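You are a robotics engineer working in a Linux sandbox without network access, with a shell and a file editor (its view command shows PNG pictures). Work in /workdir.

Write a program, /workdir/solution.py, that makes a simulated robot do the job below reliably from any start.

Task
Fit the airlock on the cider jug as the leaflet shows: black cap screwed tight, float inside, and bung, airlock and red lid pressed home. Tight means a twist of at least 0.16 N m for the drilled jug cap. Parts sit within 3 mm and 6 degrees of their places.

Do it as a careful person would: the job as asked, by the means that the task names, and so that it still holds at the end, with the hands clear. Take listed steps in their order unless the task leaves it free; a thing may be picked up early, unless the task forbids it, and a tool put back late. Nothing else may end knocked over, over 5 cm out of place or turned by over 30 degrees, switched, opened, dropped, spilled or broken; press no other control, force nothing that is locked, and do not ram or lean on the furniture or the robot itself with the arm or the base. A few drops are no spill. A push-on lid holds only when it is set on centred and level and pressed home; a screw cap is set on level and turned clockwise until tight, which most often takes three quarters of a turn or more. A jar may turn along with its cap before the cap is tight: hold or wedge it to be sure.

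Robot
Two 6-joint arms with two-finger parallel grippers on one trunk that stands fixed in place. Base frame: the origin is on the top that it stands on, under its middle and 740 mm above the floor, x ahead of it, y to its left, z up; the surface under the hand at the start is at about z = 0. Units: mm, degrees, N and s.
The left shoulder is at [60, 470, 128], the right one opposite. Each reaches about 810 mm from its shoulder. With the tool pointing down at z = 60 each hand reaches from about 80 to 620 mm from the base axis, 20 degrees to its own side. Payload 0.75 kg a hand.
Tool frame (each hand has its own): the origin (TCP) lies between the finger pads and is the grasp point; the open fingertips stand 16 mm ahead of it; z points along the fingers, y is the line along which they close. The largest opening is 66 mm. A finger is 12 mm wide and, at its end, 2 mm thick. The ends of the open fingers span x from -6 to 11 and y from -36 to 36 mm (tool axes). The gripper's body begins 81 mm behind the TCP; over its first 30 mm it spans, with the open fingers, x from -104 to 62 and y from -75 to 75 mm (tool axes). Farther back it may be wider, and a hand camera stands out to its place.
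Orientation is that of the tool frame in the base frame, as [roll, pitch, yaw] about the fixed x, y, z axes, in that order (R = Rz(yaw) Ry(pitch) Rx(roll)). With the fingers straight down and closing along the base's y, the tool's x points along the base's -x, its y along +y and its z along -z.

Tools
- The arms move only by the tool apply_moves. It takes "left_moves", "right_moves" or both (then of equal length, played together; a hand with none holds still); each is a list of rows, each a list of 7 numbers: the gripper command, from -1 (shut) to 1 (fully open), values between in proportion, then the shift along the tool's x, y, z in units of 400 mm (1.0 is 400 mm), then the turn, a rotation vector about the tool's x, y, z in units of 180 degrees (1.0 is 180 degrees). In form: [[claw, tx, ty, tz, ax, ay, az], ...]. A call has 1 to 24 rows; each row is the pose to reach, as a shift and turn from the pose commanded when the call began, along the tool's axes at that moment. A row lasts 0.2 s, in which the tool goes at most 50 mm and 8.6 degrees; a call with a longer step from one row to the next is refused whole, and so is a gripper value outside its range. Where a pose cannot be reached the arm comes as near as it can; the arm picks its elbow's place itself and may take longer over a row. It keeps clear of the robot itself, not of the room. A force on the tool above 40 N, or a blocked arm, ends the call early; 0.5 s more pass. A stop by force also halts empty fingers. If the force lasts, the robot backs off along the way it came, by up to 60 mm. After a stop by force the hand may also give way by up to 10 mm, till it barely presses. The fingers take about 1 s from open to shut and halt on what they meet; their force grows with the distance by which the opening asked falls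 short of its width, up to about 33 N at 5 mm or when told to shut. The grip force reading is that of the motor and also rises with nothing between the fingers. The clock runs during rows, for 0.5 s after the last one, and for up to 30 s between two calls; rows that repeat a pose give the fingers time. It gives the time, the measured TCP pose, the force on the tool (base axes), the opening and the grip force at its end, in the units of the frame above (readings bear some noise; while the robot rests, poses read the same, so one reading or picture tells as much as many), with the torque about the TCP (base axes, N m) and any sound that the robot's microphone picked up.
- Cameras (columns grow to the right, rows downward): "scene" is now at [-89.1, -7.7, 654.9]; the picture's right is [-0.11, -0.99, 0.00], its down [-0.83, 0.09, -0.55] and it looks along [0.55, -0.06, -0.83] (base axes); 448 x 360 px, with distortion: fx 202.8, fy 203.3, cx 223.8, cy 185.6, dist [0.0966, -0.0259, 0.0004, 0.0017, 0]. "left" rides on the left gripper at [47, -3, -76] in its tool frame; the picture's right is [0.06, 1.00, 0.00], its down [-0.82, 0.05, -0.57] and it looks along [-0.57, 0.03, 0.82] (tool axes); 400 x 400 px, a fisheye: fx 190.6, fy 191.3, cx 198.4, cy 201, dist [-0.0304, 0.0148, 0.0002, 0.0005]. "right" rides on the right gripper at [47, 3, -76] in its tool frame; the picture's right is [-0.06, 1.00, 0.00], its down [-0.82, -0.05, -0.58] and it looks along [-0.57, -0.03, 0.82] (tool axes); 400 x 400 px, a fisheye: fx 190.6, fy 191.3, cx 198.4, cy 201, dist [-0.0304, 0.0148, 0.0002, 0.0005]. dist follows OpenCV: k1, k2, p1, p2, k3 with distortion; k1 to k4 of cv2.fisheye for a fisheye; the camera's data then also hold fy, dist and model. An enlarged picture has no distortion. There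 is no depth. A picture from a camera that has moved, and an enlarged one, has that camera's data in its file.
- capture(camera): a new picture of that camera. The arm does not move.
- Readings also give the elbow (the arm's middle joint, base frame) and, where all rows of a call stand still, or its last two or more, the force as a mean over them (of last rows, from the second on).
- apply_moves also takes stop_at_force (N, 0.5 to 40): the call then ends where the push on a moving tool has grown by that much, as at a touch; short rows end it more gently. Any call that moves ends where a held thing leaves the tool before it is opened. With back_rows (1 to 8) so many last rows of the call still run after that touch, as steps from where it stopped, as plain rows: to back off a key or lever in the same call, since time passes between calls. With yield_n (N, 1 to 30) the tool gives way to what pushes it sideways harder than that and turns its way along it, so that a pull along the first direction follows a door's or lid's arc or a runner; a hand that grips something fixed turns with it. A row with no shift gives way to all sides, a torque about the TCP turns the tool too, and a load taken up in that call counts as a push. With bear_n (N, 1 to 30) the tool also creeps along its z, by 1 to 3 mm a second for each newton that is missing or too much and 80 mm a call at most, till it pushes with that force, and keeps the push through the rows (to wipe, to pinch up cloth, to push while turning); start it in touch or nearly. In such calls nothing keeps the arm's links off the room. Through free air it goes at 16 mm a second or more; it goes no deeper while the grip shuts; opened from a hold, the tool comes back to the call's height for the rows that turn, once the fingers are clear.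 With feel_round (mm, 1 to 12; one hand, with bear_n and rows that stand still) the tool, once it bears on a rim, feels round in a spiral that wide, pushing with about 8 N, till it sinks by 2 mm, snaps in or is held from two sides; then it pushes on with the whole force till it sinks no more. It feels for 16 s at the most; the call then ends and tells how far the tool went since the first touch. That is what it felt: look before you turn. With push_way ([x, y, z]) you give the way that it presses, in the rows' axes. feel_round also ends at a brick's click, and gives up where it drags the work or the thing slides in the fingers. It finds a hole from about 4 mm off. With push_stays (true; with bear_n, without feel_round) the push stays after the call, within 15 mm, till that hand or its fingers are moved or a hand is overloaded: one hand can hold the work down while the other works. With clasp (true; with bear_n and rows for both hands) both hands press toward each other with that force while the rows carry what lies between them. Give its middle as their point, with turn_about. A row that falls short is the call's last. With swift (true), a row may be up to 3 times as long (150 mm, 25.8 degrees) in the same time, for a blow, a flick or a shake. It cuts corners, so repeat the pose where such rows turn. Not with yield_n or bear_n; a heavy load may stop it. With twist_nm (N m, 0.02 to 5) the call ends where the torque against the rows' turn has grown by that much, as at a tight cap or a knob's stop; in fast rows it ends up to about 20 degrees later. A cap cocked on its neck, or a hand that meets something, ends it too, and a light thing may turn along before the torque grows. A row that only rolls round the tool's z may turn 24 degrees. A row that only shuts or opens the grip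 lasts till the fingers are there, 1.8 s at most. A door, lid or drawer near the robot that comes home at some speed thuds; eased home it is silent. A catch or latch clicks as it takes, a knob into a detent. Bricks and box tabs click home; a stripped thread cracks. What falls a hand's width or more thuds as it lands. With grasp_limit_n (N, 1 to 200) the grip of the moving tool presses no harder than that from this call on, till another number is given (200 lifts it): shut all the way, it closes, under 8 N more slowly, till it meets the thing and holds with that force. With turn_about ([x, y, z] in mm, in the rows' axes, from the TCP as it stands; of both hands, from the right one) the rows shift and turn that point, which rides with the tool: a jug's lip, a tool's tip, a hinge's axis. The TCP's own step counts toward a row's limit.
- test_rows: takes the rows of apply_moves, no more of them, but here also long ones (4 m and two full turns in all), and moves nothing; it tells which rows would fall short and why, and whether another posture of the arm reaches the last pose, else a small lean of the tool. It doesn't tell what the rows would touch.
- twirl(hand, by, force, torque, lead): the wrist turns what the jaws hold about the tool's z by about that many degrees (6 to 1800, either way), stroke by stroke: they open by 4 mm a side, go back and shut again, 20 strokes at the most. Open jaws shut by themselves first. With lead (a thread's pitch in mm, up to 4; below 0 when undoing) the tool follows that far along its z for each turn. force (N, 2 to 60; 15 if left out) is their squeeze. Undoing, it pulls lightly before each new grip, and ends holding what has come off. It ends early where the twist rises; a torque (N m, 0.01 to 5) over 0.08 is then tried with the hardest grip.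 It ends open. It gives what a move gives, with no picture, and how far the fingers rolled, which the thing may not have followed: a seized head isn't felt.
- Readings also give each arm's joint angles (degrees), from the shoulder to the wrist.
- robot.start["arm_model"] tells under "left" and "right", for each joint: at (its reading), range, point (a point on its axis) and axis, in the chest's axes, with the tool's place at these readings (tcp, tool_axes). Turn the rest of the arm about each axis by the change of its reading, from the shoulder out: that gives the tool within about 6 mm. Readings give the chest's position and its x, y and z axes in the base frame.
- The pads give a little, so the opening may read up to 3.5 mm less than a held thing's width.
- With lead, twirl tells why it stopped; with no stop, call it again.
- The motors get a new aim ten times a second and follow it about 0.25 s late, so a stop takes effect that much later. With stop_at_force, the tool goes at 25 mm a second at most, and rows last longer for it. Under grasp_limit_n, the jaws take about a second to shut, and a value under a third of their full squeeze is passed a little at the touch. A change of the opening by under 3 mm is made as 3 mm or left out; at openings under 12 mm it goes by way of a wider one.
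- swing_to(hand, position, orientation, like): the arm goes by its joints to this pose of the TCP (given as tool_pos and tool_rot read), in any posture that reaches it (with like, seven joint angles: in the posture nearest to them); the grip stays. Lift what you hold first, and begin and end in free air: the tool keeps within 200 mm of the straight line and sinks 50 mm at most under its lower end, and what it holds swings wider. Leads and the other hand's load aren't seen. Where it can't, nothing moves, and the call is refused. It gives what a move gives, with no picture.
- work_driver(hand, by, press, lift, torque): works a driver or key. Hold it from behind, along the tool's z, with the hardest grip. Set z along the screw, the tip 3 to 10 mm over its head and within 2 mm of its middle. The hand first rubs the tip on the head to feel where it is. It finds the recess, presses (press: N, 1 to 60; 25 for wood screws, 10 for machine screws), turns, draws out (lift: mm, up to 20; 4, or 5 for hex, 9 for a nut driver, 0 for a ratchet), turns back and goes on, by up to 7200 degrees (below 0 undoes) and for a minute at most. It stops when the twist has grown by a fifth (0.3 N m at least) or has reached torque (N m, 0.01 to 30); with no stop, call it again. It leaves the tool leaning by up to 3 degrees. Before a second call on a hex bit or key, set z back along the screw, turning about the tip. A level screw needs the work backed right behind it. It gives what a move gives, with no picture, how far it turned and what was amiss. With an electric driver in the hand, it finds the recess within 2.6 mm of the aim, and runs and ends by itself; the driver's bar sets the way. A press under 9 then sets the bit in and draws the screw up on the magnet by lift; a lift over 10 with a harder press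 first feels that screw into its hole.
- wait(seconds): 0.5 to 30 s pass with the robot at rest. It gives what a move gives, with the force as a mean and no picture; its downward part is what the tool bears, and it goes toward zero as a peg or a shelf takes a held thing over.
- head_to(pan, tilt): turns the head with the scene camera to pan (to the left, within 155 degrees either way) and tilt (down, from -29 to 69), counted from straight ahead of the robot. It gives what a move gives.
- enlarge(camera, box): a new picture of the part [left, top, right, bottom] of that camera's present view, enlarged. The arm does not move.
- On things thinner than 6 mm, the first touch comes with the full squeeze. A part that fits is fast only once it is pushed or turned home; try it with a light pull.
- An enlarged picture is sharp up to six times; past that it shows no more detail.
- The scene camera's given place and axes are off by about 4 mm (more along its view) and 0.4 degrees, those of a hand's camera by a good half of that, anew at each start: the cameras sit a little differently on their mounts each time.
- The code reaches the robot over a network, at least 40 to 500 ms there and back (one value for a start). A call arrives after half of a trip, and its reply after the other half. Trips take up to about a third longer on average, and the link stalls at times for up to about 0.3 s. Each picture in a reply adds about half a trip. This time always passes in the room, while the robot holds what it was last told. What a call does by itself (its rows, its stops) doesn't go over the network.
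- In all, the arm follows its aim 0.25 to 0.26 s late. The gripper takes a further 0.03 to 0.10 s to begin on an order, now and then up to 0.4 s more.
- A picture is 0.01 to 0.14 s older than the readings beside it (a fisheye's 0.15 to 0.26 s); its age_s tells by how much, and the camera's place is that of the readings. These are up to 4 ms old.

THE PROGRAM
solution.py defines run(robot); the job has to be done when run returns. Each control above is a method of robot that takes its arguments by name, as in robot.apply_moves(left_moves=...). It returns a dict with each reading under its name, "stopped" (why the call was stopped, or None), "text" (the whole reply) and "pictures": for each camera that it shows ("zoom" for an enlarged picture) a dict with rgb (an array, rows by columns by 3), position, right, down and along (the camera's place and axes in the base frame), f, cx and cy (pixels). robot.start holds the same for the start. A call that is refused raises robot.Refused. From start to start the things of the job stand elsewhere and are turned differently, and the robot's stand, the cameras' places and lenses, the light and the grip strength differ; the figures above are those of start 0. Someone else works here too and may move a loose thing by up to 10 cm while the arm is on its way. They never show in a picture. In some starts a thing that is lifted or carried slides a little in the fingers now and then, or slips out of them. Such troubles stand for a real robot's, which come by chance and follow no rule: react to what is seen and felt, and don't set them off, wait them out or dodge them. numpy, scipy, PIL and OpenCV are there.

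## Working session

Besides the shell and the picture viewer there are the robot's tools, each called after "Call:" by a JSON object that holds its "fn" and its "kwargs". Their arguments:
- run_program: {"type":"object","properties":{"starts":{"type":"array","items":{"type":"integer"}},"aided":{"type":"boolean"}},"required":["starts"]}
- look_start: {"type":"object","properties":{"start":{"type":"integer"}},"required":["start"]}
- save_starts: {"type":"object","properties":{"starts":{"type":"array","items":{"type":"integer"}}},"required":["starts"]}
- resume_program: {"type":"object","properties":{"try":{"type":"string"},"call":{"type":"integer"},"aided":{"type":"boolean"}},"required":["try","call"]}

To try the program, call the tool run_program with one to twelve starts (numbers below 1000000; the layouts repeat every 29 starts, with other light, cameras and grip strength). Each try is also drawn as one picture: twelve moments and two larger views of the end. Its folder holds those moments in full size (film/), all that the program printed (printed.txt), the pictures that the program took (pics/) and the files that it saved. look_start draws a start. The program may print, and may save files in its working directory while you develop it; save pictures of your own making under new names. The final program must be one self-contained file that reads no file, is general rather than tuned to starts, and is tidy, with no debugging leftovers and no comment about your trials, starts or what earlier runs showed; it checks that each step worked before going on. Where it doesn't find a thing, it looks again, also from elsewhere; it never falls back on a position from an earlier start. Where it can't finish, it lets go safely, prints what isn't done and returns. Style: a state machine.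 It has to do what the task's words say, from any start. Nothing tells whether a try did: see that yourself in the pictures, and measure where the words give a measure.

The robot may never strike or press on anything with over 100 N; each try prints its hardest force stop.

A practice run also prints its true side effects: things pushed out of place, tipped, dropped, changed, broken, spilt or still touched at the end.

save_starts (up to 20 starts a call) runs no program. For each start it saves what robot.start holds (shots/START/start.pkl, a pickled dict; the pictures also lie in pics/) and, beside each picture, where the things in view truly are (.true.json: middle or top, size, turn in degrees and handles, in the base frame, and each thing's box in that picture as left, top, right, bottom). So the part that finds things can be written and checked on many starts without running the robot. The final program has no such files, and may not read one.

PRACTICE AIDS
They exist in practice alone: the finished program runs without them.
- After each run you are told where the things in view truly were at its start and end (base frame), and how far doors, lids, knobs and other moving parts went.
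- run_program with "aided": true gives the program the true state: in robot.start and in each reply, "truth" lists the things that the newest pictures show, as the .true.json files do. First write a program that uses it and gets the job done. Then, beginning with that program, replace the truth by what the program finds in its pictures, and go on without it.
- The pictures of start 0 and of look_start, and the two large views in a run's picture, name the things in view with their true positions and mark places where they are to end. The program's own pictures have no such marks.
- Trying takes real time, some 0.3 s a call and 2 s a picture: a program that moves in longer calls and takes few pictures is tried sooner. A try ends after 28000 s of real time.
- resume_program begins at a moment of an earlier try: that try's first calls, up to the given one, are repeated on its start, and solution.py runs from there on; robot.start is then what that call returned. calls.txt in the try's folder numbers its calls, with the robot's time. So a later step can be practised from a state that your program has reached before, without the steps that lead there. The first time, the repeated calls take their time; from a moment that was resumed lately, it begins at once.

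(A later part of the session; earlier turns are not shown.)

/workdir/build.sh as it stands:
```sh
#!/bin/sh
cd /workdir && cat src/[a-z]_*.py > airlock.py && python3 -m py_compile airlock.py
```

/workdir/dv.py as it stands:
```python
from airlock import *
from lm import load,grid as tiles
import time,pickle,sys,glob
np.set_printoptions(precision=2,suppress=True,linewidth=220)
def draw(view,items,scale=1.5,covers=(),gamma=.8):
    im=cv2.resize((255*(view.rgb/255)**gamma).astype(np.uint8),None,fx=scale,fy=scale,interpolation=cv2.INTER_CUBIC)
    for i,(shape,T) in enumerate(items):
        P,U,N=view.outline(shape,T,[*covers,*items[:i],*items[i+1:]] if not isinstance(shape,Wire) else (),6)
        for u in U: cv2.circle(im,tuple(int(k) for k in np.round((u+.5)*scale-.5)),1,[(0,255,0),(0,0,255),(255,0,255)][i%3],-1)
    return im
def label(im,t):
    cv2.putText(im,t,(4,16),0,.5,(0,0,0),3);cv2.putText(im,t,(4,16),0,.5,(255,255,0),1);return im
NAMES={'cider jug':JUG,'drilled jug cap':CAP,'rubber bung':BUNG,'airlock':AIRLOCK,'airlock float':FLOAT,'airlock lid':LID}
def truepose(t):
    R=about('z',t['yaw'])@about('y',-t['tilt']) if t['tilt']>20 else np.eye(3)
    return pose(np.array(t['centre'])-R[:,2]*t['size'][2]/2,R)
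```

```bash
cd /workdir && ls && ./build.sh && wc -l airlock.py && cat exp_dev.py && cat dev.py
```

```text
__pycache__
a.txt
airlock.py
an1.py
an2.py
an3.py
an4.py
an5.py
an6.py
an7.py
an8.py
b.txt
b1.py
b2.py
b3.py
build.sh
calib.py
crowns.pkl
dev.py
dv.py
ed.py
exp_dev.py
exp_drop.py
exp_full.py
exp_tiles.py
fits.py
kin.py
lag.py
lag2.py
lag3.py
lm.py
mc.py
mc0.pkl
mc0.py
mc2.py
mc_a.txt
mc_b.txt
mont.py
p1.py
p2.py
pics
pl.py
q1.py
raw.py
rep.sh
runs
shapes0.py
shots
solution.py
src
src_v1
src_v2
src_v3
src_v4
start0
summ.py
sv0.py
sv1.py
sv2.py
sv3.py
sv4.py
t1.py
t10.py
t11.py
t12.py
t13.py
t14.py
t2.py
t3.py
t5.py
t6.py
t7.py
t8.out
t8.pkl
t8.py
t9.py
tr.py
vis.py
1410 airlock.py
import sys; sys.path.insert(0,'/workdir')
from dev import *
def run(robot):
    job=Job(Spy(robot));SPY[0]=job.robot
    instrument(job)
    try: job.run()
    finally: save(job)
"""development harness: logging, overlays, truth survey, checkpoints"""
import sys,pickle,time,os
import airlock
from dv import *
LINES=[]
def LOG(t,loud=False):
    LINES.append(t)
    if loud: print(t)
class Spy:
    def __init__(s,robot,n=0):
        s.r=robot;s.start=robot.start;s.Refused=robot.Refused;s.n=n;s.log=[];s.truth={};s.note(robot.start)
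    def note(s,rep):
        for t in rep.get('truth') or []:
            o=s.truth.get(t['name'])
            if o and t['name']!='scrumpy bottle' and (t['centre'][2]<130 and o['centre'][2]<130 and abs(t['centre'][2]-o['centre'][2])<3 and norm(np.array(t['centre'])-o['centre'])>12): LOG(f"   MOVED c{s.n} {t['name']} {o['centre']}->{t['centre']}",True)
            s.truth[t['name']]=t
        if rep.get('clock') is not None: s.clock=rep['clock']
    def __getattr__(s,name):
        f=getattr(s.r,name)
        def g(**k):
            rep=f(**k);s.n+=1;s.note(rep)
            s.log.append((s.n,name,k,{a:b for a,b in rep.items() if a not in('pictures','text')}))
            if rep.get('stopped'): LOG(f'   !! call {s.n} stopped: '+str(rep['stopped']),True)
            if rep.get('heard'): LOG(f"   !! call {s.n} heard {rep['heard']}",rep['heard']!='snap')
            return rep
        return g
FITS=[];SPY=[None]
def shape_name(shape):
    for t in [JUG,*PARTS]:
        if t.shape is shape: return t.name
    return 'neck' if shape is IN_STACK[JUG] else 'crown' if shape is IN_STACK[FLOAT] else 'other'
_locate=View.locate
def locate(self,shape,guess,reach,tilt,covers=(),**k):
    T,q=_locate(self,shape,guess,reach,tilt,covers,**k)
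    d=put(T,shape.middle*UP)[0]-put(guess,shape.middle*UP)[0]
    if SPY[0] is not None:
        LOG(f'   fit#{len(FITS)} c{SPY[0].n} {shape_name(shape)} q={q:.2f} shift {d.round(1)} tilt {np.degrees(T[:3,2]-guess[:3,2]).round(1)}')
        FITS.append(dict(n=SPY[0].n,pic=self.picture,camera=self.camera,name=shape_name(shape),guess=guess,T=T,q=q,truth=dict(SPY[0].truth),reach=reach,tilt=tilt,squash=k.get('squash',1),covers=[(shape_name(a),b) for a,b in covers]))
    return T,q
View.locate=locate
def packed(pic): return dict(pic,rgb=cv2.imencode('.png',pic['rgb'])[1])
def save(job):
    P={}
    def pk(p): return P.setdefault(id(p),packed(p)) if id(p) not in P else P[id(p)]
    pickle.dump(dict(fits=[dict(f,pic=pk(f['pic'])) for f in FITS],calls=job.robot.log,maps=[(pk(a),b,c) for a,b,c in MAPS],watch=[(pk(w[0]),*w[1:]) for w in WATCH if w[-1]>.4]),open('log.pkl','wb'));open('log.txt','w').write('\n'.join(LINES)+'\n')
MAPS=[]
_find=Map.find
def find(self,thing,tilt,doubted):
    w=_find(self,thing,tilt,doubted)
    if SPY[0] is not None:
        if not MAPS or MAPS[-1][0] is not self.view.picture: MAPS.append((self.view.picture,self.view.camera,dict(SPY[0].truth)))
        LOG(f"   map#{len(MAPS)-1} {thing.name} @{tilt} {None if w is None else (put(w,thing.shape.middle*UP)[0].round(),w[:3,2].round(1))}")
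    return w
Map.find=find
_gained=Map.gained
WATCH=[]
def gained(self,colour,earlier,spot,reach):
    g=_gained(self,colour,earlier,spot,reach)
    if SPY[0] is not None:
        LOG(f'   watch#{len(WATCH)} c{SPY[0].n} {g:.2f}');WATCH.append((self.view.picture,len(MAPS)-1,spot,SPY[0].truth.get('cider jug'),g))
    return g
Map.gained=gained
STATES=[];CP=[False]
def instrument(job):
    import inspect as I
    src=I.getsource(Job);names=[l.split('def ')[1].split('(')[0] for l in src[src.index('# the states'):].split('\n') if l.startswith('    def ') and l.endswith('(self):')]
    def wrap(name,f):
        def g(s):
            a=s.arm
            if CP[0]: checkpoint(s,name)
            LOG(f"> {name:9s} {s.part.name[-4:]} {a.side[0]} c{s.robot.n} t{s.robot.clock:.0f} gap {a.gap} F {a.force} q {a.joints.round(0)}"+(f" off {(a.tool@s.held-s.goal)[:3,3].round(1)}" if s.held is not None and s.goal is not None else ''))
            try: r=f(s)
            except Exception as e:
                LOG(f'   TROUBLE {name} c{s.robot.n}: {e!r}');raise
            finally:
                if name=='inspect': LOG(f'   proud {s.proud:.1f}')
                if name=='screw': LOG(f'   twists {len(s.twists)} {np.round(s.twists[-6:],2)} proud {s.proud:.1f}')
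            return r
        return g
    for n in names: setattr(Job,n,wrap(n,getattr(Job,n)))
class Pickler(pickle.Pickler):
    def persistent_id(s,o):
        if isinstance(o,Spy): return 'spy'
        if isinstance(o,Thing): return o.name
def checkpoint(job,state):
    with open(f'cp_{job.robot.n:03d}_{state}.pkl','wb') as f: Pickler(f).dump((job.__dict__,state,job.robot.n,job.robot.start,job.robot.truth))
def restore(cls,robot,path):
    spy=Spy(robot);SPY[0]=spy
    class U(pickle.Unpickler):
        def persistent_load(s,i): return spy if i=='spy' else {t.name:t for t in [JUG,BLOCK,*PARTS]}[i]
    job=cls.__new__(cls);job.__dict__,state,spy.n,spy.start,spy.truth=U(open(path,'rb')).load()
    return job,state
def truth_survey(job):
    for n,t in job.robot.truth.items():
        if n in NAMES and NAMES[n] not in job.done:
            T=truepose(t);th=NAMES[n];job.where[th]=job.surveyed[th]=resting(th,put(T,th.shape.middle*UP)[0],T[:3,2])
    job.clutter=[]
    for n,t in job.robot.truth.items():
        c=np.array(t['centre'])
        if n=='airlock block': job.clutter.append((c[0],c[1],48,26))
        if n=='scrumpy bottle': job.clutter.append((c[0],c[1],40,250))
        if n=='leaflet':
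            R=about('z',t['yaw'])
            for a in np.arange(-180,181,45): job.clutter+=[(*(c+R@[a,-56,0])[:2],42,110),(*(c+R@[a,0,0])[:2],50,265)]
```

```bash
cd /workdir && sed -n 1,480p airlock.py
```

```text
"""Fit an airlock on a cider jug: cap, bung, airlock, float and lid, in the leaflet's order.

Lengths are in mm, angles in degrees, forces in N. A pose is a 4 x 4 matrix. The frame of a
thing has its origin in the middle of its lower end, and its z along its axis.
"""
from collections import namedtuple
from dataclasses import dataclass

import cv2
import numpy as np
from scipy.spatial.transform import Rotation

UP = np.array([0., 0., 1.])
inv, norm = np.linalg.inv, np.linalg.norm


class Trouble(Exception):
    """A step did not work out; the message tells how."""


# ---------------------------------------------------------------- geometry

def unit(vectors):
    return vectors / norm(vectors, axis=-1, keepdims=True)


def turn(vector):
    return Rotation.from_rotvec(np.radians(vector)).as_matrix()


def turn_of(rotation):
    return np.degrees(Rotation.from_matrix(rotation).as_rotvec())


def about(axis, angle):
    """Rotations about 'y' or 'z', one for each angle."""
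    c, s = np.cos(np.radians(angle)), np.sin(np.radians(angle))
    o, i = np.zeros_like(c), np.ones_like(c)
    rows = [[c, o, s], [o, i, o], [-s, o, c]] if axis == 'y' else [[c, -s, o], [s, c, o], [o, o, i]]
    return np.moveaxis(np.array(rows), (0, 1), (-2, -1))


def pose(position=(0, 0, 0), rotation=np.eye(3)):
    shape = np.broadcast_shapes(np.shape(position)[:-1], np.shape(rotation)[:-2])
    result = np.zeros(shape + (4, 4))
    result[..., :3, :3], result[..., :3, 3], result[..., 3, 3] = rotation, position, 1
    return result


def spin(angle):
    return pose(rotation=about('z', angle))


def raised(poses, height):
    return pose(np.multiply.outer(height, UP)) @ poses


def put(poses, points):
    """Points, given in the frame of each pose, in the outer frame."""
    return np.atleast_2d(points) @ np.swapaxes(poses[..., :3, :3], -1, -2) + poses[..., None, :3, 3]


def nudged(start, change, pivot):
    """A pose shifted by change[:3] and tilted by change[3:5] about a point on its axis."""
    tilt = pose(pivot * UP, turn([change[3], change[4], 0])) @ pose(-pivot * UP)
    return pose(change[:3]) @ start @ tilt


def angle_between(a, b):
    return np.degrees(np.arccos(np.clip(unit(a) @ unit(b), -1, 1)))


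def grid(*axes):
    return np.stack(np.meshgrid(*axes, indexing='ij'), -1).reshape(-1, len(axes)).astype(float)


def span(reach, step):
    return step * np.arange(-(reach // step), reach // step + 1)


def lattice(reach):
    """Shifts that fill a box, and the step between them."""
    step = max(1.5, np.prod(reach) ** (1 / 3) / 6)
    return grid(*[span(r, step) for r in reach]), step


# ---------------------------------------------------------------- the things

class Shape:
    """A body of revolution. Its outer profile, its bore and its rings are (height, radius) pairs."""

    def __init__(self, outer, rings, bore=((0, 0),)):
        self.outer, self.rings, self.bore = np.array(outer, float), rings, np.array(bore, float)
        self.sides = [(a, b) for a, b in zip(outer, outer[1:]) if b[0] - a[0] > 2]
        self.top, self.radius = self.outer[-1, 0], self.outer[:, 1].max()
        self.middle = (self.outer[0, 0] + self.top) / 2
        self.flip = pose(self.top * UP, about('y', 180))

    def hides(self, points, eye):
        """Which points the body hides from the eye; all in its own frame."""
        depths = np.r_[np.arange(.5, 8, .75), np.arange(8, 2 * self.radius + self.top - self.outer[0, 0], 2.)]
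        rays = points[:, None] + unit(eye - points)[:, None] * depths[:, None]
        z, r = rays[..., 2], np.hypot(rays[..., 0], rays[..., 1])
        outer = np.minimum(*[np.interp(z + skin, *self.outer.T, left=0, right=0) for skin in (-.25, .25)])
        bore = np.maximum(*[np.interp(z + skin, *self.bore.T) for skin in (-.25, .25)])
        return ((r < outer - .25) & (r > bore + .25 * (bore > 0))).any(1)

    def swollen(self, where, by):
        """A pose that also makes the body larger all round."""
        scale = np.diag([1 + by / self.radius, 1 + by / self.radius, 1 + by / self.middle, 1])
        return where @ pose(-by * UP) @ scale

    def edges(self, eye, step):
        """Points and tangents of the rings and flanks that the eye sees."""
        points, tangents = [], []
        for z, r in self.rings:
            a = np.linspace(0, 2 * np.pi, int(np.clip(2 * np.pi * r / step, 12, 140)), endpoint=False)
            points.append(np.c_[r * np.cos(a), r * np.sin(a), z + 0 * a])
            tangents.append(np.c_[-np.sin(a), np.cos(a), 0 * a])
        for (z0, r0), (z1, r1) in self.sides:
            grazing = (r0 + (r1 - r0) / (z1 - z0) * (eye[2] - z0)) / max(norm(eye[:2]), 1e-6)
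            for way in (-1, 1) if abs(grazing) < 1 else ():
                a = np.arctan2(eye[1], eye[0]) + way * np.arccos(grazing)
                ends = np.array([[r * np.cos(a), r * np.sin(a), z] for z, r in ((z0, r0), (z1, r1))])
                line, tangent = dotted(*ends, step)
                points.append(line)
                tangents.append(tangent)
        points, tangents = np.concatenate(points), np.concatenate(tangents)
        seen = ~self.hides(points, eye)
        return points[seen], tangents[seen]


class Wire:
    """An outline made of open or closed runs of straight edges."""
    middle = 0

    def __init__(self, *runs):
        self.top = np.max(runs, (0, 1))[2]
        self.edge_ends = [ends for run in np.array(runs, float) for ends in zip(run, run[1:])]

    def edges(self, eye, step):
        return [np.concatenate(column) for column in zip(*[dotted(a, b, step) for a, b in self.edge_ends])]


def fingertips(opening):
    """The outline of the two fingertips, in the tool frame."""
    corners = np.array([(16, 16.8, -20), (8.6, 1.5, 16), (8.6, 0, 16), (-1.4, 0, 16), (-14.2, 3.6, -20)])
    return Wire(*[(corners + [0, opening / 2, 0]) * [1, way, 1] for way in (-1, 1)])


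def dotted(start, end, step):
    count = int(np.clip(norm(end - start) / step, 2, 50))
    along = (np.arange(count)[:, None] + .5) / count
    return start + (end - start) * along, np.tile(unit(end - start), (count, 1))


@dataclass(eq=False)
class Thing:
    name: str
    shape: Shape
    mark: tuple          # what tells it on the table: a colour, and the width and height of that patch
    rests: tuple = (0,)  # the tilts at which it can rest on the table, the usual one first
    seat: float = 0      # height of its lower end over the table when it is fitted
    entry: float = 0     # how far over its seat it can first meet what lies beneath
    low: float = 0       # how far down it the fingertips reach when it stands
    waist: float = 0     # where the pads take it when it lies
    fixing: str = ''     # the state that makes it fast


JUG = Thing('jug', Shape([(0, 61.8), (3, 63), (128, 63), (159, 57.5), (182, 42), (206.5, 16.6), (232, 16.9)],
                         [(0, 61.8), (206.5, 16.4), (232, 17.15), (232, 13)], [(205, 0), (206, 13)]), ('amber', 110, 50))
BLOCK = Thing('block', Wire(*[[(35, 35, z), (35, -35, z), (-35, -35, z), (-35, 35, z), (35, 35, z)] for z in (0, 26)]),
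              ('hole', 10, 26))
CAP = Thing('black cap', Shape([(0, 21), (16, 21)], [(0, 21), (0, 18), (16, 21), (16, 9.15)], [(12.5, 18), (12.6, 9.15)]),
            ('dark', 38, 8), (0, 180, 90), seat=219, entry=13, low=4, waist=8, fixing='screw')
BUNG = Thing('bung', Shape([(0, 8.9), (10, 8.9), (10.01, 13.5), (26, 13.5)],
                           [(0, 8.9), (0, 4.5), (10, 13.5), (26, 13.5), (26, 6.1), (24.5, 4.5)], [(24.5, 4.5), (26, 6.1)]),
             ('uneven', 30, 18), (0, 90, 180), seat=225, entry=10, low=13, waist=21, fixing='press')
AIRLOCK = Thing('airlock', Shape([(0, 4.4), (18.3, 4.4), (18.31, 6.9), (34.3, 6.9), (34.31, 18), (96, 18)],
                                 [(1, 4.4), (18.3, 6.9), (34.3, 18), (66.5, 18), (96, 18), (96, 15)], [(40, 0), (41, 15)]),
                ('pale', 50, 18), (90, 180), seat=233, entry=18, low=50, waist=58, fixing='press')
FLOAT = Thing('float', Shape([(0, 12), (35, 12), (36, 11.3)], [(0, 12), (0, 9), (33, 12), (35.7, 11.6)], [(32.9, 9), (33, 0)]),
              ('pale', 26, 18), (0, 90, 180), seat=283, entry=46, low=25, waist=30, fixing='let_in')
LID = Thing('red lid', Shape([(0, 21), (12, 21), (13, 20.3)], [(0, 21), (0, 19), (10, 21), (12.7, 20.6)], [(9.9, 19), (10, 0)]),
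            ('red', 38, 7), (0, 180, 90), seat=319, entry=10, low=2.5, waist=7, fixing='press')
PARTS = [CAP, BUNG, AIRLOCK, FLOAT, LID]
# What the hand sights of each thing in the stack: of the jug its neck, of the float its top.
IN_STACK = {part: part.shape for part in PARTS} | {
    JUG: Shape([(206.5, 16.6), (232, 16.9)], [(206.5, 16.4), (232, 17.15), (232, 13)], [(0, 13)]),
    FLOAT: Shape([(32, 12), (33.9, 12), (35, 12), (36, 11.3)], [(33, 12), (35.7, 11.6)])}


# ---------------------------------------------------------------- seeing

def camera_of(picture):
    return pose(picture['position'], np.column_stack([picture[key] for key in ('right', 'down', 'along')]))


class View:
    """A picture, and the pose of its camera in whatever frame the work is done in."""

    def __init__(self, picture, camera, scale=1.):
        self.picture, self.camera, self.eye, self.scale = picture, camera, camera[:3, 3], scale
        self.rgb = cv2.resize(picture['rgb'], None, fx=scale, fy=scale, interpolation=cv2.INTER_AREA)
        smooth = cv2.GaussianBlur(self.rgb.astype(np.float32), (0, 0), .9)
        level = cv2.GaussianBlur(smooth.mean(2), (0, 0), 2)[..., None] + 40
        self.gradient = [cv2.Sobel(smooth, -1, *order) / 8 / level for order in ((1, 0), (0, 1))]

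    def pixels(self, points):
        lens = self.picture
        x, y, z = np.moveaxis((points - self.eye) @ self.camera[:3, :3], -1, 0)
        if lens.get('model') == 'fisheye':
            r = np.hypot(x, y) + 1e-9
            angle = np.arctan2(r, z)
            stretch = angle * np.polyval([*lens['dist'][::-1], 1], angle ** 2) / r
            x, y = x * stretch, y * stretch
        else:
            k1, k2, p1, p2, k3 = lens.get('dist', np.zeros(5))
            x, y = x / np.maximum(z, 1), y / np.maximum(z, 1)
            r2 = x * x + y * y
            stretch = np.polyval([k3, k2, k1, 1], np.minimum(r2, 2.2))
            x, y = (x * stretch + 2 * p1 * x * y + p2 * (r2 + 2 * x * x),
                    y * stretch + 2 * p2 * x * y + p1 * (r2 + 2 * y * y))
        pixels = np.stack([lens['cx'] + lens['f'] * x, lens['cy'] + lens.get('fy', lens['f']) * y], -1)
        return (pixels + .5) * self.scale - .5

    def cropped(self, point, reach):
        """The part of an enlarged view that lies within `reach` mm of a point."""
        half = reach * self.pixels_per_mm(point)
        (left, top), (right, bottom) = (self.pixels(point) + [[-half], [half]]).clip(0).astype(int)
        lens = self.picture
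        return View(dict(lens, rgb=self.rgb[top:bottom, left:right], cx=lens['cx'] - left, cy=lens['cy'] - top), self.camera)

    def shows(self, pixels):
        inside = ((pixels > 2) & (pixels < np.array(self.rgb.shape[1::-1]) - 3)).all(-1)
        if self.picture.get('model') == 'fisheye':
            inside &= norm(pixels - len(self.rgb) / 2, axis=-1) < .48 * len(self.rgb)
        return inside

    def pixels_per_mm(self, point):
        return self.scale * self.picture['f'] / max((point - self.eye) @ self.camera[:3, 2], .5 * norm(point - self.eye))

    @staticmethod
    def sample(image, pixels):
        return cv2.remap(image, pixels.astype(np.float32), None, cv2.INTER_LINEAR)

    def outline(self, shape, where, others=(), spacing=4):
        """The points of a shape's edges that show, with their pixels and the edges' normals there."""
        step = spacing / self.pixels_per_mm(put(where, shape.middle * UP)[0])
        points, tangents = shape.edges(put(inv(where), self.eye)[0], step)
        pixels = self.pixels(put(where, points))
        along = unit(self.pixels(put(where, points + .1 * tangents)) - pixels + 1e-9)
        seen = self.shows(pixels)
        for other, place in others:
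            seen &= ~other.hides(put(inv(place) @ where, points), put(inv(place), self.eye)[0])
        return points[seen], pixels[seen], along[seen, ::-1] * [-1, 1]

    @staticmethod
    def contrast(gx, gy, nx, ny):
        """The part of the colour gradient that runs along a normal rather than across it."""
        return np.maximum(norm(gx * nx + gy * ny, axis=-1) - norm(gy * nx - gx * ny, axis=-1), 0)

    def scan(self, shape, where, shifts, step, covers=()):
        """How well the outline meets edges at each shift of its pose; the shifts lie `step` apart."""
        scale = min(1., 3 / step / self.pixels_per_mm(put(where, shape.middle * UP)[0]))
        coarse = View(self.picture, self.camera, scale)
        points, _, normals = coarse.outline(shape, where, covers, 2.5)
        if len(points) < 8:
            return np.zeros(len(shifts))
        maps = []
        for a in np.arange(12) * np.pi / 12:
            edge = self.contrast(*coarse.gradient, np.cos(a), np.sin(a)).astype(np.float32) ** 2
            maps.append(cv2.GaussianBlur(cv2.dilate(edge / (edge + .02 ** 2), np.ones((2, 2))), (0, 0), .8))
        way = np.round(np.arctan2(normals[:, 1], normals[:, 0]) * 12 / np.pi).astype(int) % 12
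        pixels = coarse.pixels(put(where, points) + shifts[:, None])
        shown = coarse.shows(pixels)
        column, row = np.moveaxis((pixels + 1).astype(int) * shown[..., None], -1, 0)
        return (np.array(maps)[way, row, column] * shown).mean(1)

    def nearest_edges(self, pixels, normals, width):
        """How far along each normal the likeliest edge lies, and how surely it is one."""
        steps = span(np.ceil(2.5 * width + 1), .5)
        track = pixels[:, None] + normals[:, None] * steps[:, None]
        edge = self.contrast(*[self.sample(g, track) for g in self.gradient], *normals.T[..., None, None])
        before, here, after = edge[:, :-2], edge[:, 1:-1], edge[:, 2:]
        sure = ((here > before) & (here >= after)) * here ** 2 / (here ** 2 + .015 ** 2)
        offset = steps[1:-1] + .25 * np.clip((before - after) / np.minimum(before - 2 * here + after, -1e-9), -1, 1)
        best = (sure * here ** .25 * np.exp(-.5 * (steps[1:-1] / 1.3 / width) ** 2)).argmax(1)
        return offset[np.arange(len(best)), best], sure[np.arange(len(best)), best]

    def align(self, model, spread, start=None, covers=(), widths=(6, 4, 3, 2, 1.5, 1, 1)):
        """Fit the numbers of a model, which gives (shape, pose) pairs, to the picture's edges.

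        Gives the numbers and, for each shape, the share of its outline that lies on an edge.
        """
        numbers = np.zeros(len(spread)) if start is None else np.array(start, float)
        prior = np.diag(np.array(spread, float) ** -2)
        for width in widths:
            items, varied = model(numbers), [model(numbers + .01 * e) for e in np.eye(len(numbers))]
            rows = []
            for i, (shape, where) in enumerate(items):
                points, pixels, normals = self.outline(shape, where, [*covers, *items[:i], *items[i + 1:]])
                if len(points) < 8:
                    return numbers, np.zeros(len(items))
                slopes = [((self.pixels(put(v[i][1], points)) - pixels) * normals).sum(1) / .01 for v in varied]
                rows.append((np.transpose(slopes), *self.nearest_edges(pixels, normals, width)))
            slope, offset, sure = map(np.concatenate, zip(*rows))
            change = np.zeros(len(numbers))
            for slack in (3, 2, 1, 1, 1, 1):
                weight = sure / 4 / (1 + ((offset - slope @ change) / (.7 * width * slack)) ** 2) ** 2
                change = np.linalg.solve(slope.T * weight @ slope + prior, slope.T * weight @ offset - prior @ numbers)
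            numbers = numbers + change
        return numbers, np.array([np.mean(s * (np.abs(o - j @ change) < 1.5)) for j, o, s in rows])

    def locate(self, shape, guess, reach, tilt, covers=(), squash=1.):
        """The pose of a shape within `reach` (mm along each axis) of a guess, and the quality of the fit.

        A soft thing is squashed along its y, to about the given share of its width.
        """
        def model(numbers):
            return [(shape, nudged(guess, numbers, shape.middle) @ np.diag([1, squash + numbers[5], 1, 1]))]

        shifts, step = lattice(reach)
        scores = self.scan(shape, model(np.zeros(6))[0][1], shifts, step, covers)
        fits, shift = [], np.zeros(3)
        while len(fits) < 12 and scores.max() >= 0:
            numbers, (quality,) = self.align(model, [*reach, tilt, tilt, .03 if squash < 1 else 1e-5], [*shift, 0, 0, 0], covers)
            fits.append((quality - .003 * norm(numbers[:3]), nudged(guess, numbers, shape.middle), quality))
            if len(fits) > 2 and max(fit[0] for fit in fits) > .75:
                break
            shift = shifts[scores.argmax()]
            scores = np.where(norm(shifts - shift, axis=1) < 1.5 * step, -1, scores)
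        return max(fits, key=lambda fit: fit[0])[1:]

    def evidence(self, shape, where):
        """The length of a shape's outline that lies on edges, against the length that doesn't."""
        _, pixels, normals = self.outline(shape, where)
        offset, sure = self.nearest_edges(pixels, normals, 1)
        crowd = np.maximum(1 - norm(pixels[:, None] - pixels, axis=-1) / 4, 0).sum(1)
        return ((sure * (np.abs(offset) < 1.5) - .4) / crowd).sum()

    def likeliest(self, shape, fit, guesses, reach):
        """The best of a fit, of those near other guesses, and of the best of them turned end for end."""
        def best(fits):
            return max(fits, key=lambda fit: self.evidence(shape, fit[0]) if fit[1] else -np.inf)

        scores = [self.scan(shape, guess, *lattice(reach)).max() for guess in guesses]
        fit = best([fit] + [self.locate(shape, guesses[number], reach, 6) for number in np.argsort(scores)[-6:]])
        return best([fit, *[self.locate(shape, fit[0] @ way, (5, 5, 5), 3) for way in (pose(), shape.flip)]])


# ---------------------------------------------------------------- the arms

UPPER_ARM, CRANK, FOREARM, HAND = 305.9, 11.31, 300., 199.7
WIDEST = 66.
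# The six joints, from the shoulder out. The limits keep clear of a straight elbow and a straight wrist.
LIMITS = np.array([[-170, -100, 30, -170, 15, -170], [170, 66, 152, 170, 122, 170]])
EASY = np.array([[-120, -80, 55, -70, 35, -110], [120, 50, 135, 70, 105, 110]])
STIFFNESS = np.array([4.7, 4.7, 4.7, 1.4, 1.4, 1.4])   # N m for a degree


def forward(joints):
    """The tool pose and the elbow, seen from the shoulder."""
    pan, lift, bend, roll, pitch, twist = np.moveaxis(joints, -1, 0)
    elbow = about('z', pan) @ about('y', lift + CRANK) @ UP * UPPER_ARM
    forearm = about('z', pan) @ about('y', lift + bend)
    tool = forearm @ about('z', roll) @ about('y', pitch) @ about('z', twist)
    return pose(elbow + forearm @ UP * FOREARM + tool @ UP * HAND, tool), elbow


def inverse(tool):
    """The joints for a tool pose seen from the shoulder; out of reach, the elbow comes out straight."""
    x, y, z = np.moveaxis(tool[..., :3, 3] - tool[..., :3, 2] * HAND, -1, 0)
    bend = np.arccos(np.clip((x * x + y * y + z * z - UPPER_ARM ** 2 - FOREARM ** 2) / (2 * UPPER_ARM * FOREARM), -1, 1))
    lift = np.arctan2(np.hypot(x, y), z) - np.arctan2(FOREARM * np.sin(bend), UPPER_ARM + FOREARM * np.cos(bend))
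    pan = np.arctan2(y, x)
    wrist = about('y', -np.degrees(lift + bend)) @ about('z', -np.degrees(pan)) @ tool[..., :3, :3]
    joints = [pan, lift, bend, np.arctan2(wrist[..., 1, 2], wrist[..., 0, 2]),
              np.arccos(np.clip(wrist[..., 2, 2], -1, 1)), np.arctan2(wrist[..., 2, 1], -wrist[..., 2, 0])]
    return np.degrees(np.stack(joints, -1)) + [0, -CRANK, CRANK, 0, 0, 0]


def strain(joints):
    """Zero for an easy posture, one for each joint at its limit, endless beyond."""
    share = np.maximum((joints[..., None, :] - EASY) / (LIMITS - EASY), 0).max(-2)
    return np.where(share > 1, np.inf, share ** 2).sum(-1)


def command_for(joints, way=0):
    """The command at which the joints rest at a posture, or (way 1 or -1) just begin to move on from it.

    The lifting joints sag, and their friction makes a dead band; both grow with the reach.
    """
    lift, bend, roll, pitch = np.radians(joints[1:5])
    hand = HAND * (np.sin(lift + bend) * np.cos(pitch) + np.cos(lift + bend) * np.sin(pitch) * np.cos(roll))
    forearm, upper_arm = FOREARM * np.sin(lift + bend), UPPER_ARM * np.sin(lift + np.radians(CRANK))
    lever = np.array([0, upper_arm + .7 * forearm + .3 * hand, forearm + .4 * hand, 0, 0, 0])
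    sag, band = [.05, .25, .05, 0, 0, 0] + .0019 * lever, [.27, .13, .03, .15, .15, .15] + .00145 * np.abs(lever)
    return joints - sag + way * band


def paced(corners, step):
    """Postures through corners in rows of at most `step` mm, starting and ending gently."""
    corners = np.array(corners)
    dense = np.concatenate([np.linspace(a, b, 40, endpoint=False) for a, b in zip(corners, corners[1:])] + [corners[-1:]])
    tools = forward(dense)[0]
    moves = inv(tools[:-1]) @ tools[1:]
    rows = np.maximum(norm(moves[:, :3, 3], axis=1) / step, norm(turn_of(moves[:, :3, :3]), axis=1) / 7.5)
    length = np.r_[0, np.cumsum(rows)]
    paces = np.ones(int(length[-1]) + 2)
    paces[[0, -1]] = .5
    marks = np.cumsum(paces) / paces.sum() * length[-1]
    return np.column_stack([np.interp(marks, length, column) for column in dense.T])


class Arm:
    """One arm: it moves by joint postures, makes up for their friction and learns where it truly is."""

    def __init__(self, robot, side):
        self.robot, self.side = robot, side
        self.shoulder = np.array([60., 470. if side == 'left' else -470., 128.])
        self.errors = np.zeros(9)      # of the six joints' readings and of the shoulder's place
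        self.doubt = np.diag([1.5, 1, 1, 2.5, 2.5, 2.5, 2.5, 2.5, 2.5]) ** 2
        self.heard = ''                # the sounds during its moves
        self.read(robot.start)
        self.given_mount = inv(self.reading) @ camera_of(robot.start['pictures'][side])
        self.mount = None              # the camera's true pose on the hand, once it is measured
        self.aim, self.aim_known = command_for(self.joints), False
        self.opening = WIDEST

    def read(self, reply):
        self.reply = reply
        self.heard += reply.get('heard') or ''
        position, angles, self.force, self.torque, self.gap = [
            np.array(reply[f'{self.side}_{key}']) for key in ('tool_pos', 'tool_rot', 'wrist_force', 'wrist_torque', 'opening')]
        self.reading = pose(position, Rotation.from_euler('xyz', angles, degrees=True).as_matrix())

    @property
    def joints(self):
        return inverse(pose(-self.shoulder) @ self.reading)

    @property
    def tool(self):
        return self.tool_at(self.joints, self.errors)

    def tool_at(self, joints, errors):
        return pose(self.shoulder + errors[6:]) @ forward(joints + errors[:6])[0]

    def solve(self, tool):
        return inverse(pose(-self.shoulder - self.errors[6:]) @ tool) - self.errors[:6]

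    def balls(self, joints, opening, load=()):
        """Centres and radii of balls that fill the arm and its load; the fingers come first."""
        fingers = [(3, way * (opening / 2 + .7 * r), z, r)
                   for z, r in ((11, 4), (0, 7), (-18, 12), (-42, 19)) for way in (-1, 1)]
        hand = np.array([*fingers, (0, -45, -85, 30), (0, 45, -85, 30), (0, 0, -110, 38), (42, 0, -95, 21),
                         (-72, 0, -105, 30), (0, 0, -155, 38), *load])
        tool, elbow = forward(joints + self.errors[:6])
        wrist = tool[..., :3, 3] - tool[..., :3, 2] * HAND
        links = np.stack([elbow + (wrist - elbow) * share for share in (0, .25, .5, .75, 1)], -2)
        return np.concatenate([put(tool, hand[:, :3]), links], -2) + self.shoulder, np.r_[hand[:, 3], [45] * 5]

    # moving

    def play(self, postures):
        """Send postures as rows. Tells whether they all ran."""
        for first in range(0, len(postures), 24):
            chunk = np.array(postures[first:first + 24])
            steps = inv(forward(self.aim)[0]) @ forward(chunk)[0]
            claw = np.full(len(chunk), 2 * self.opening / WIDEST - 1)
            rows = np.c_[claw, steps[:, :3, 3] / 400, turn_of(steps[:, :3, :3]) / 180]
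            self.read(self.robot.apply_moves(**{f'{self.side}_moves': rows.tolist()}))
            if self.reply['stopped']:
                self.aim, self.aim_known = command_for(self.joints) - self.giving(self.force), False
                return False
            self.aim = chunk[-1]
        return True

    def steer(self, goal):
        """One short move that aims the true tool at a goal, with the joints' dead band taken up."""
```

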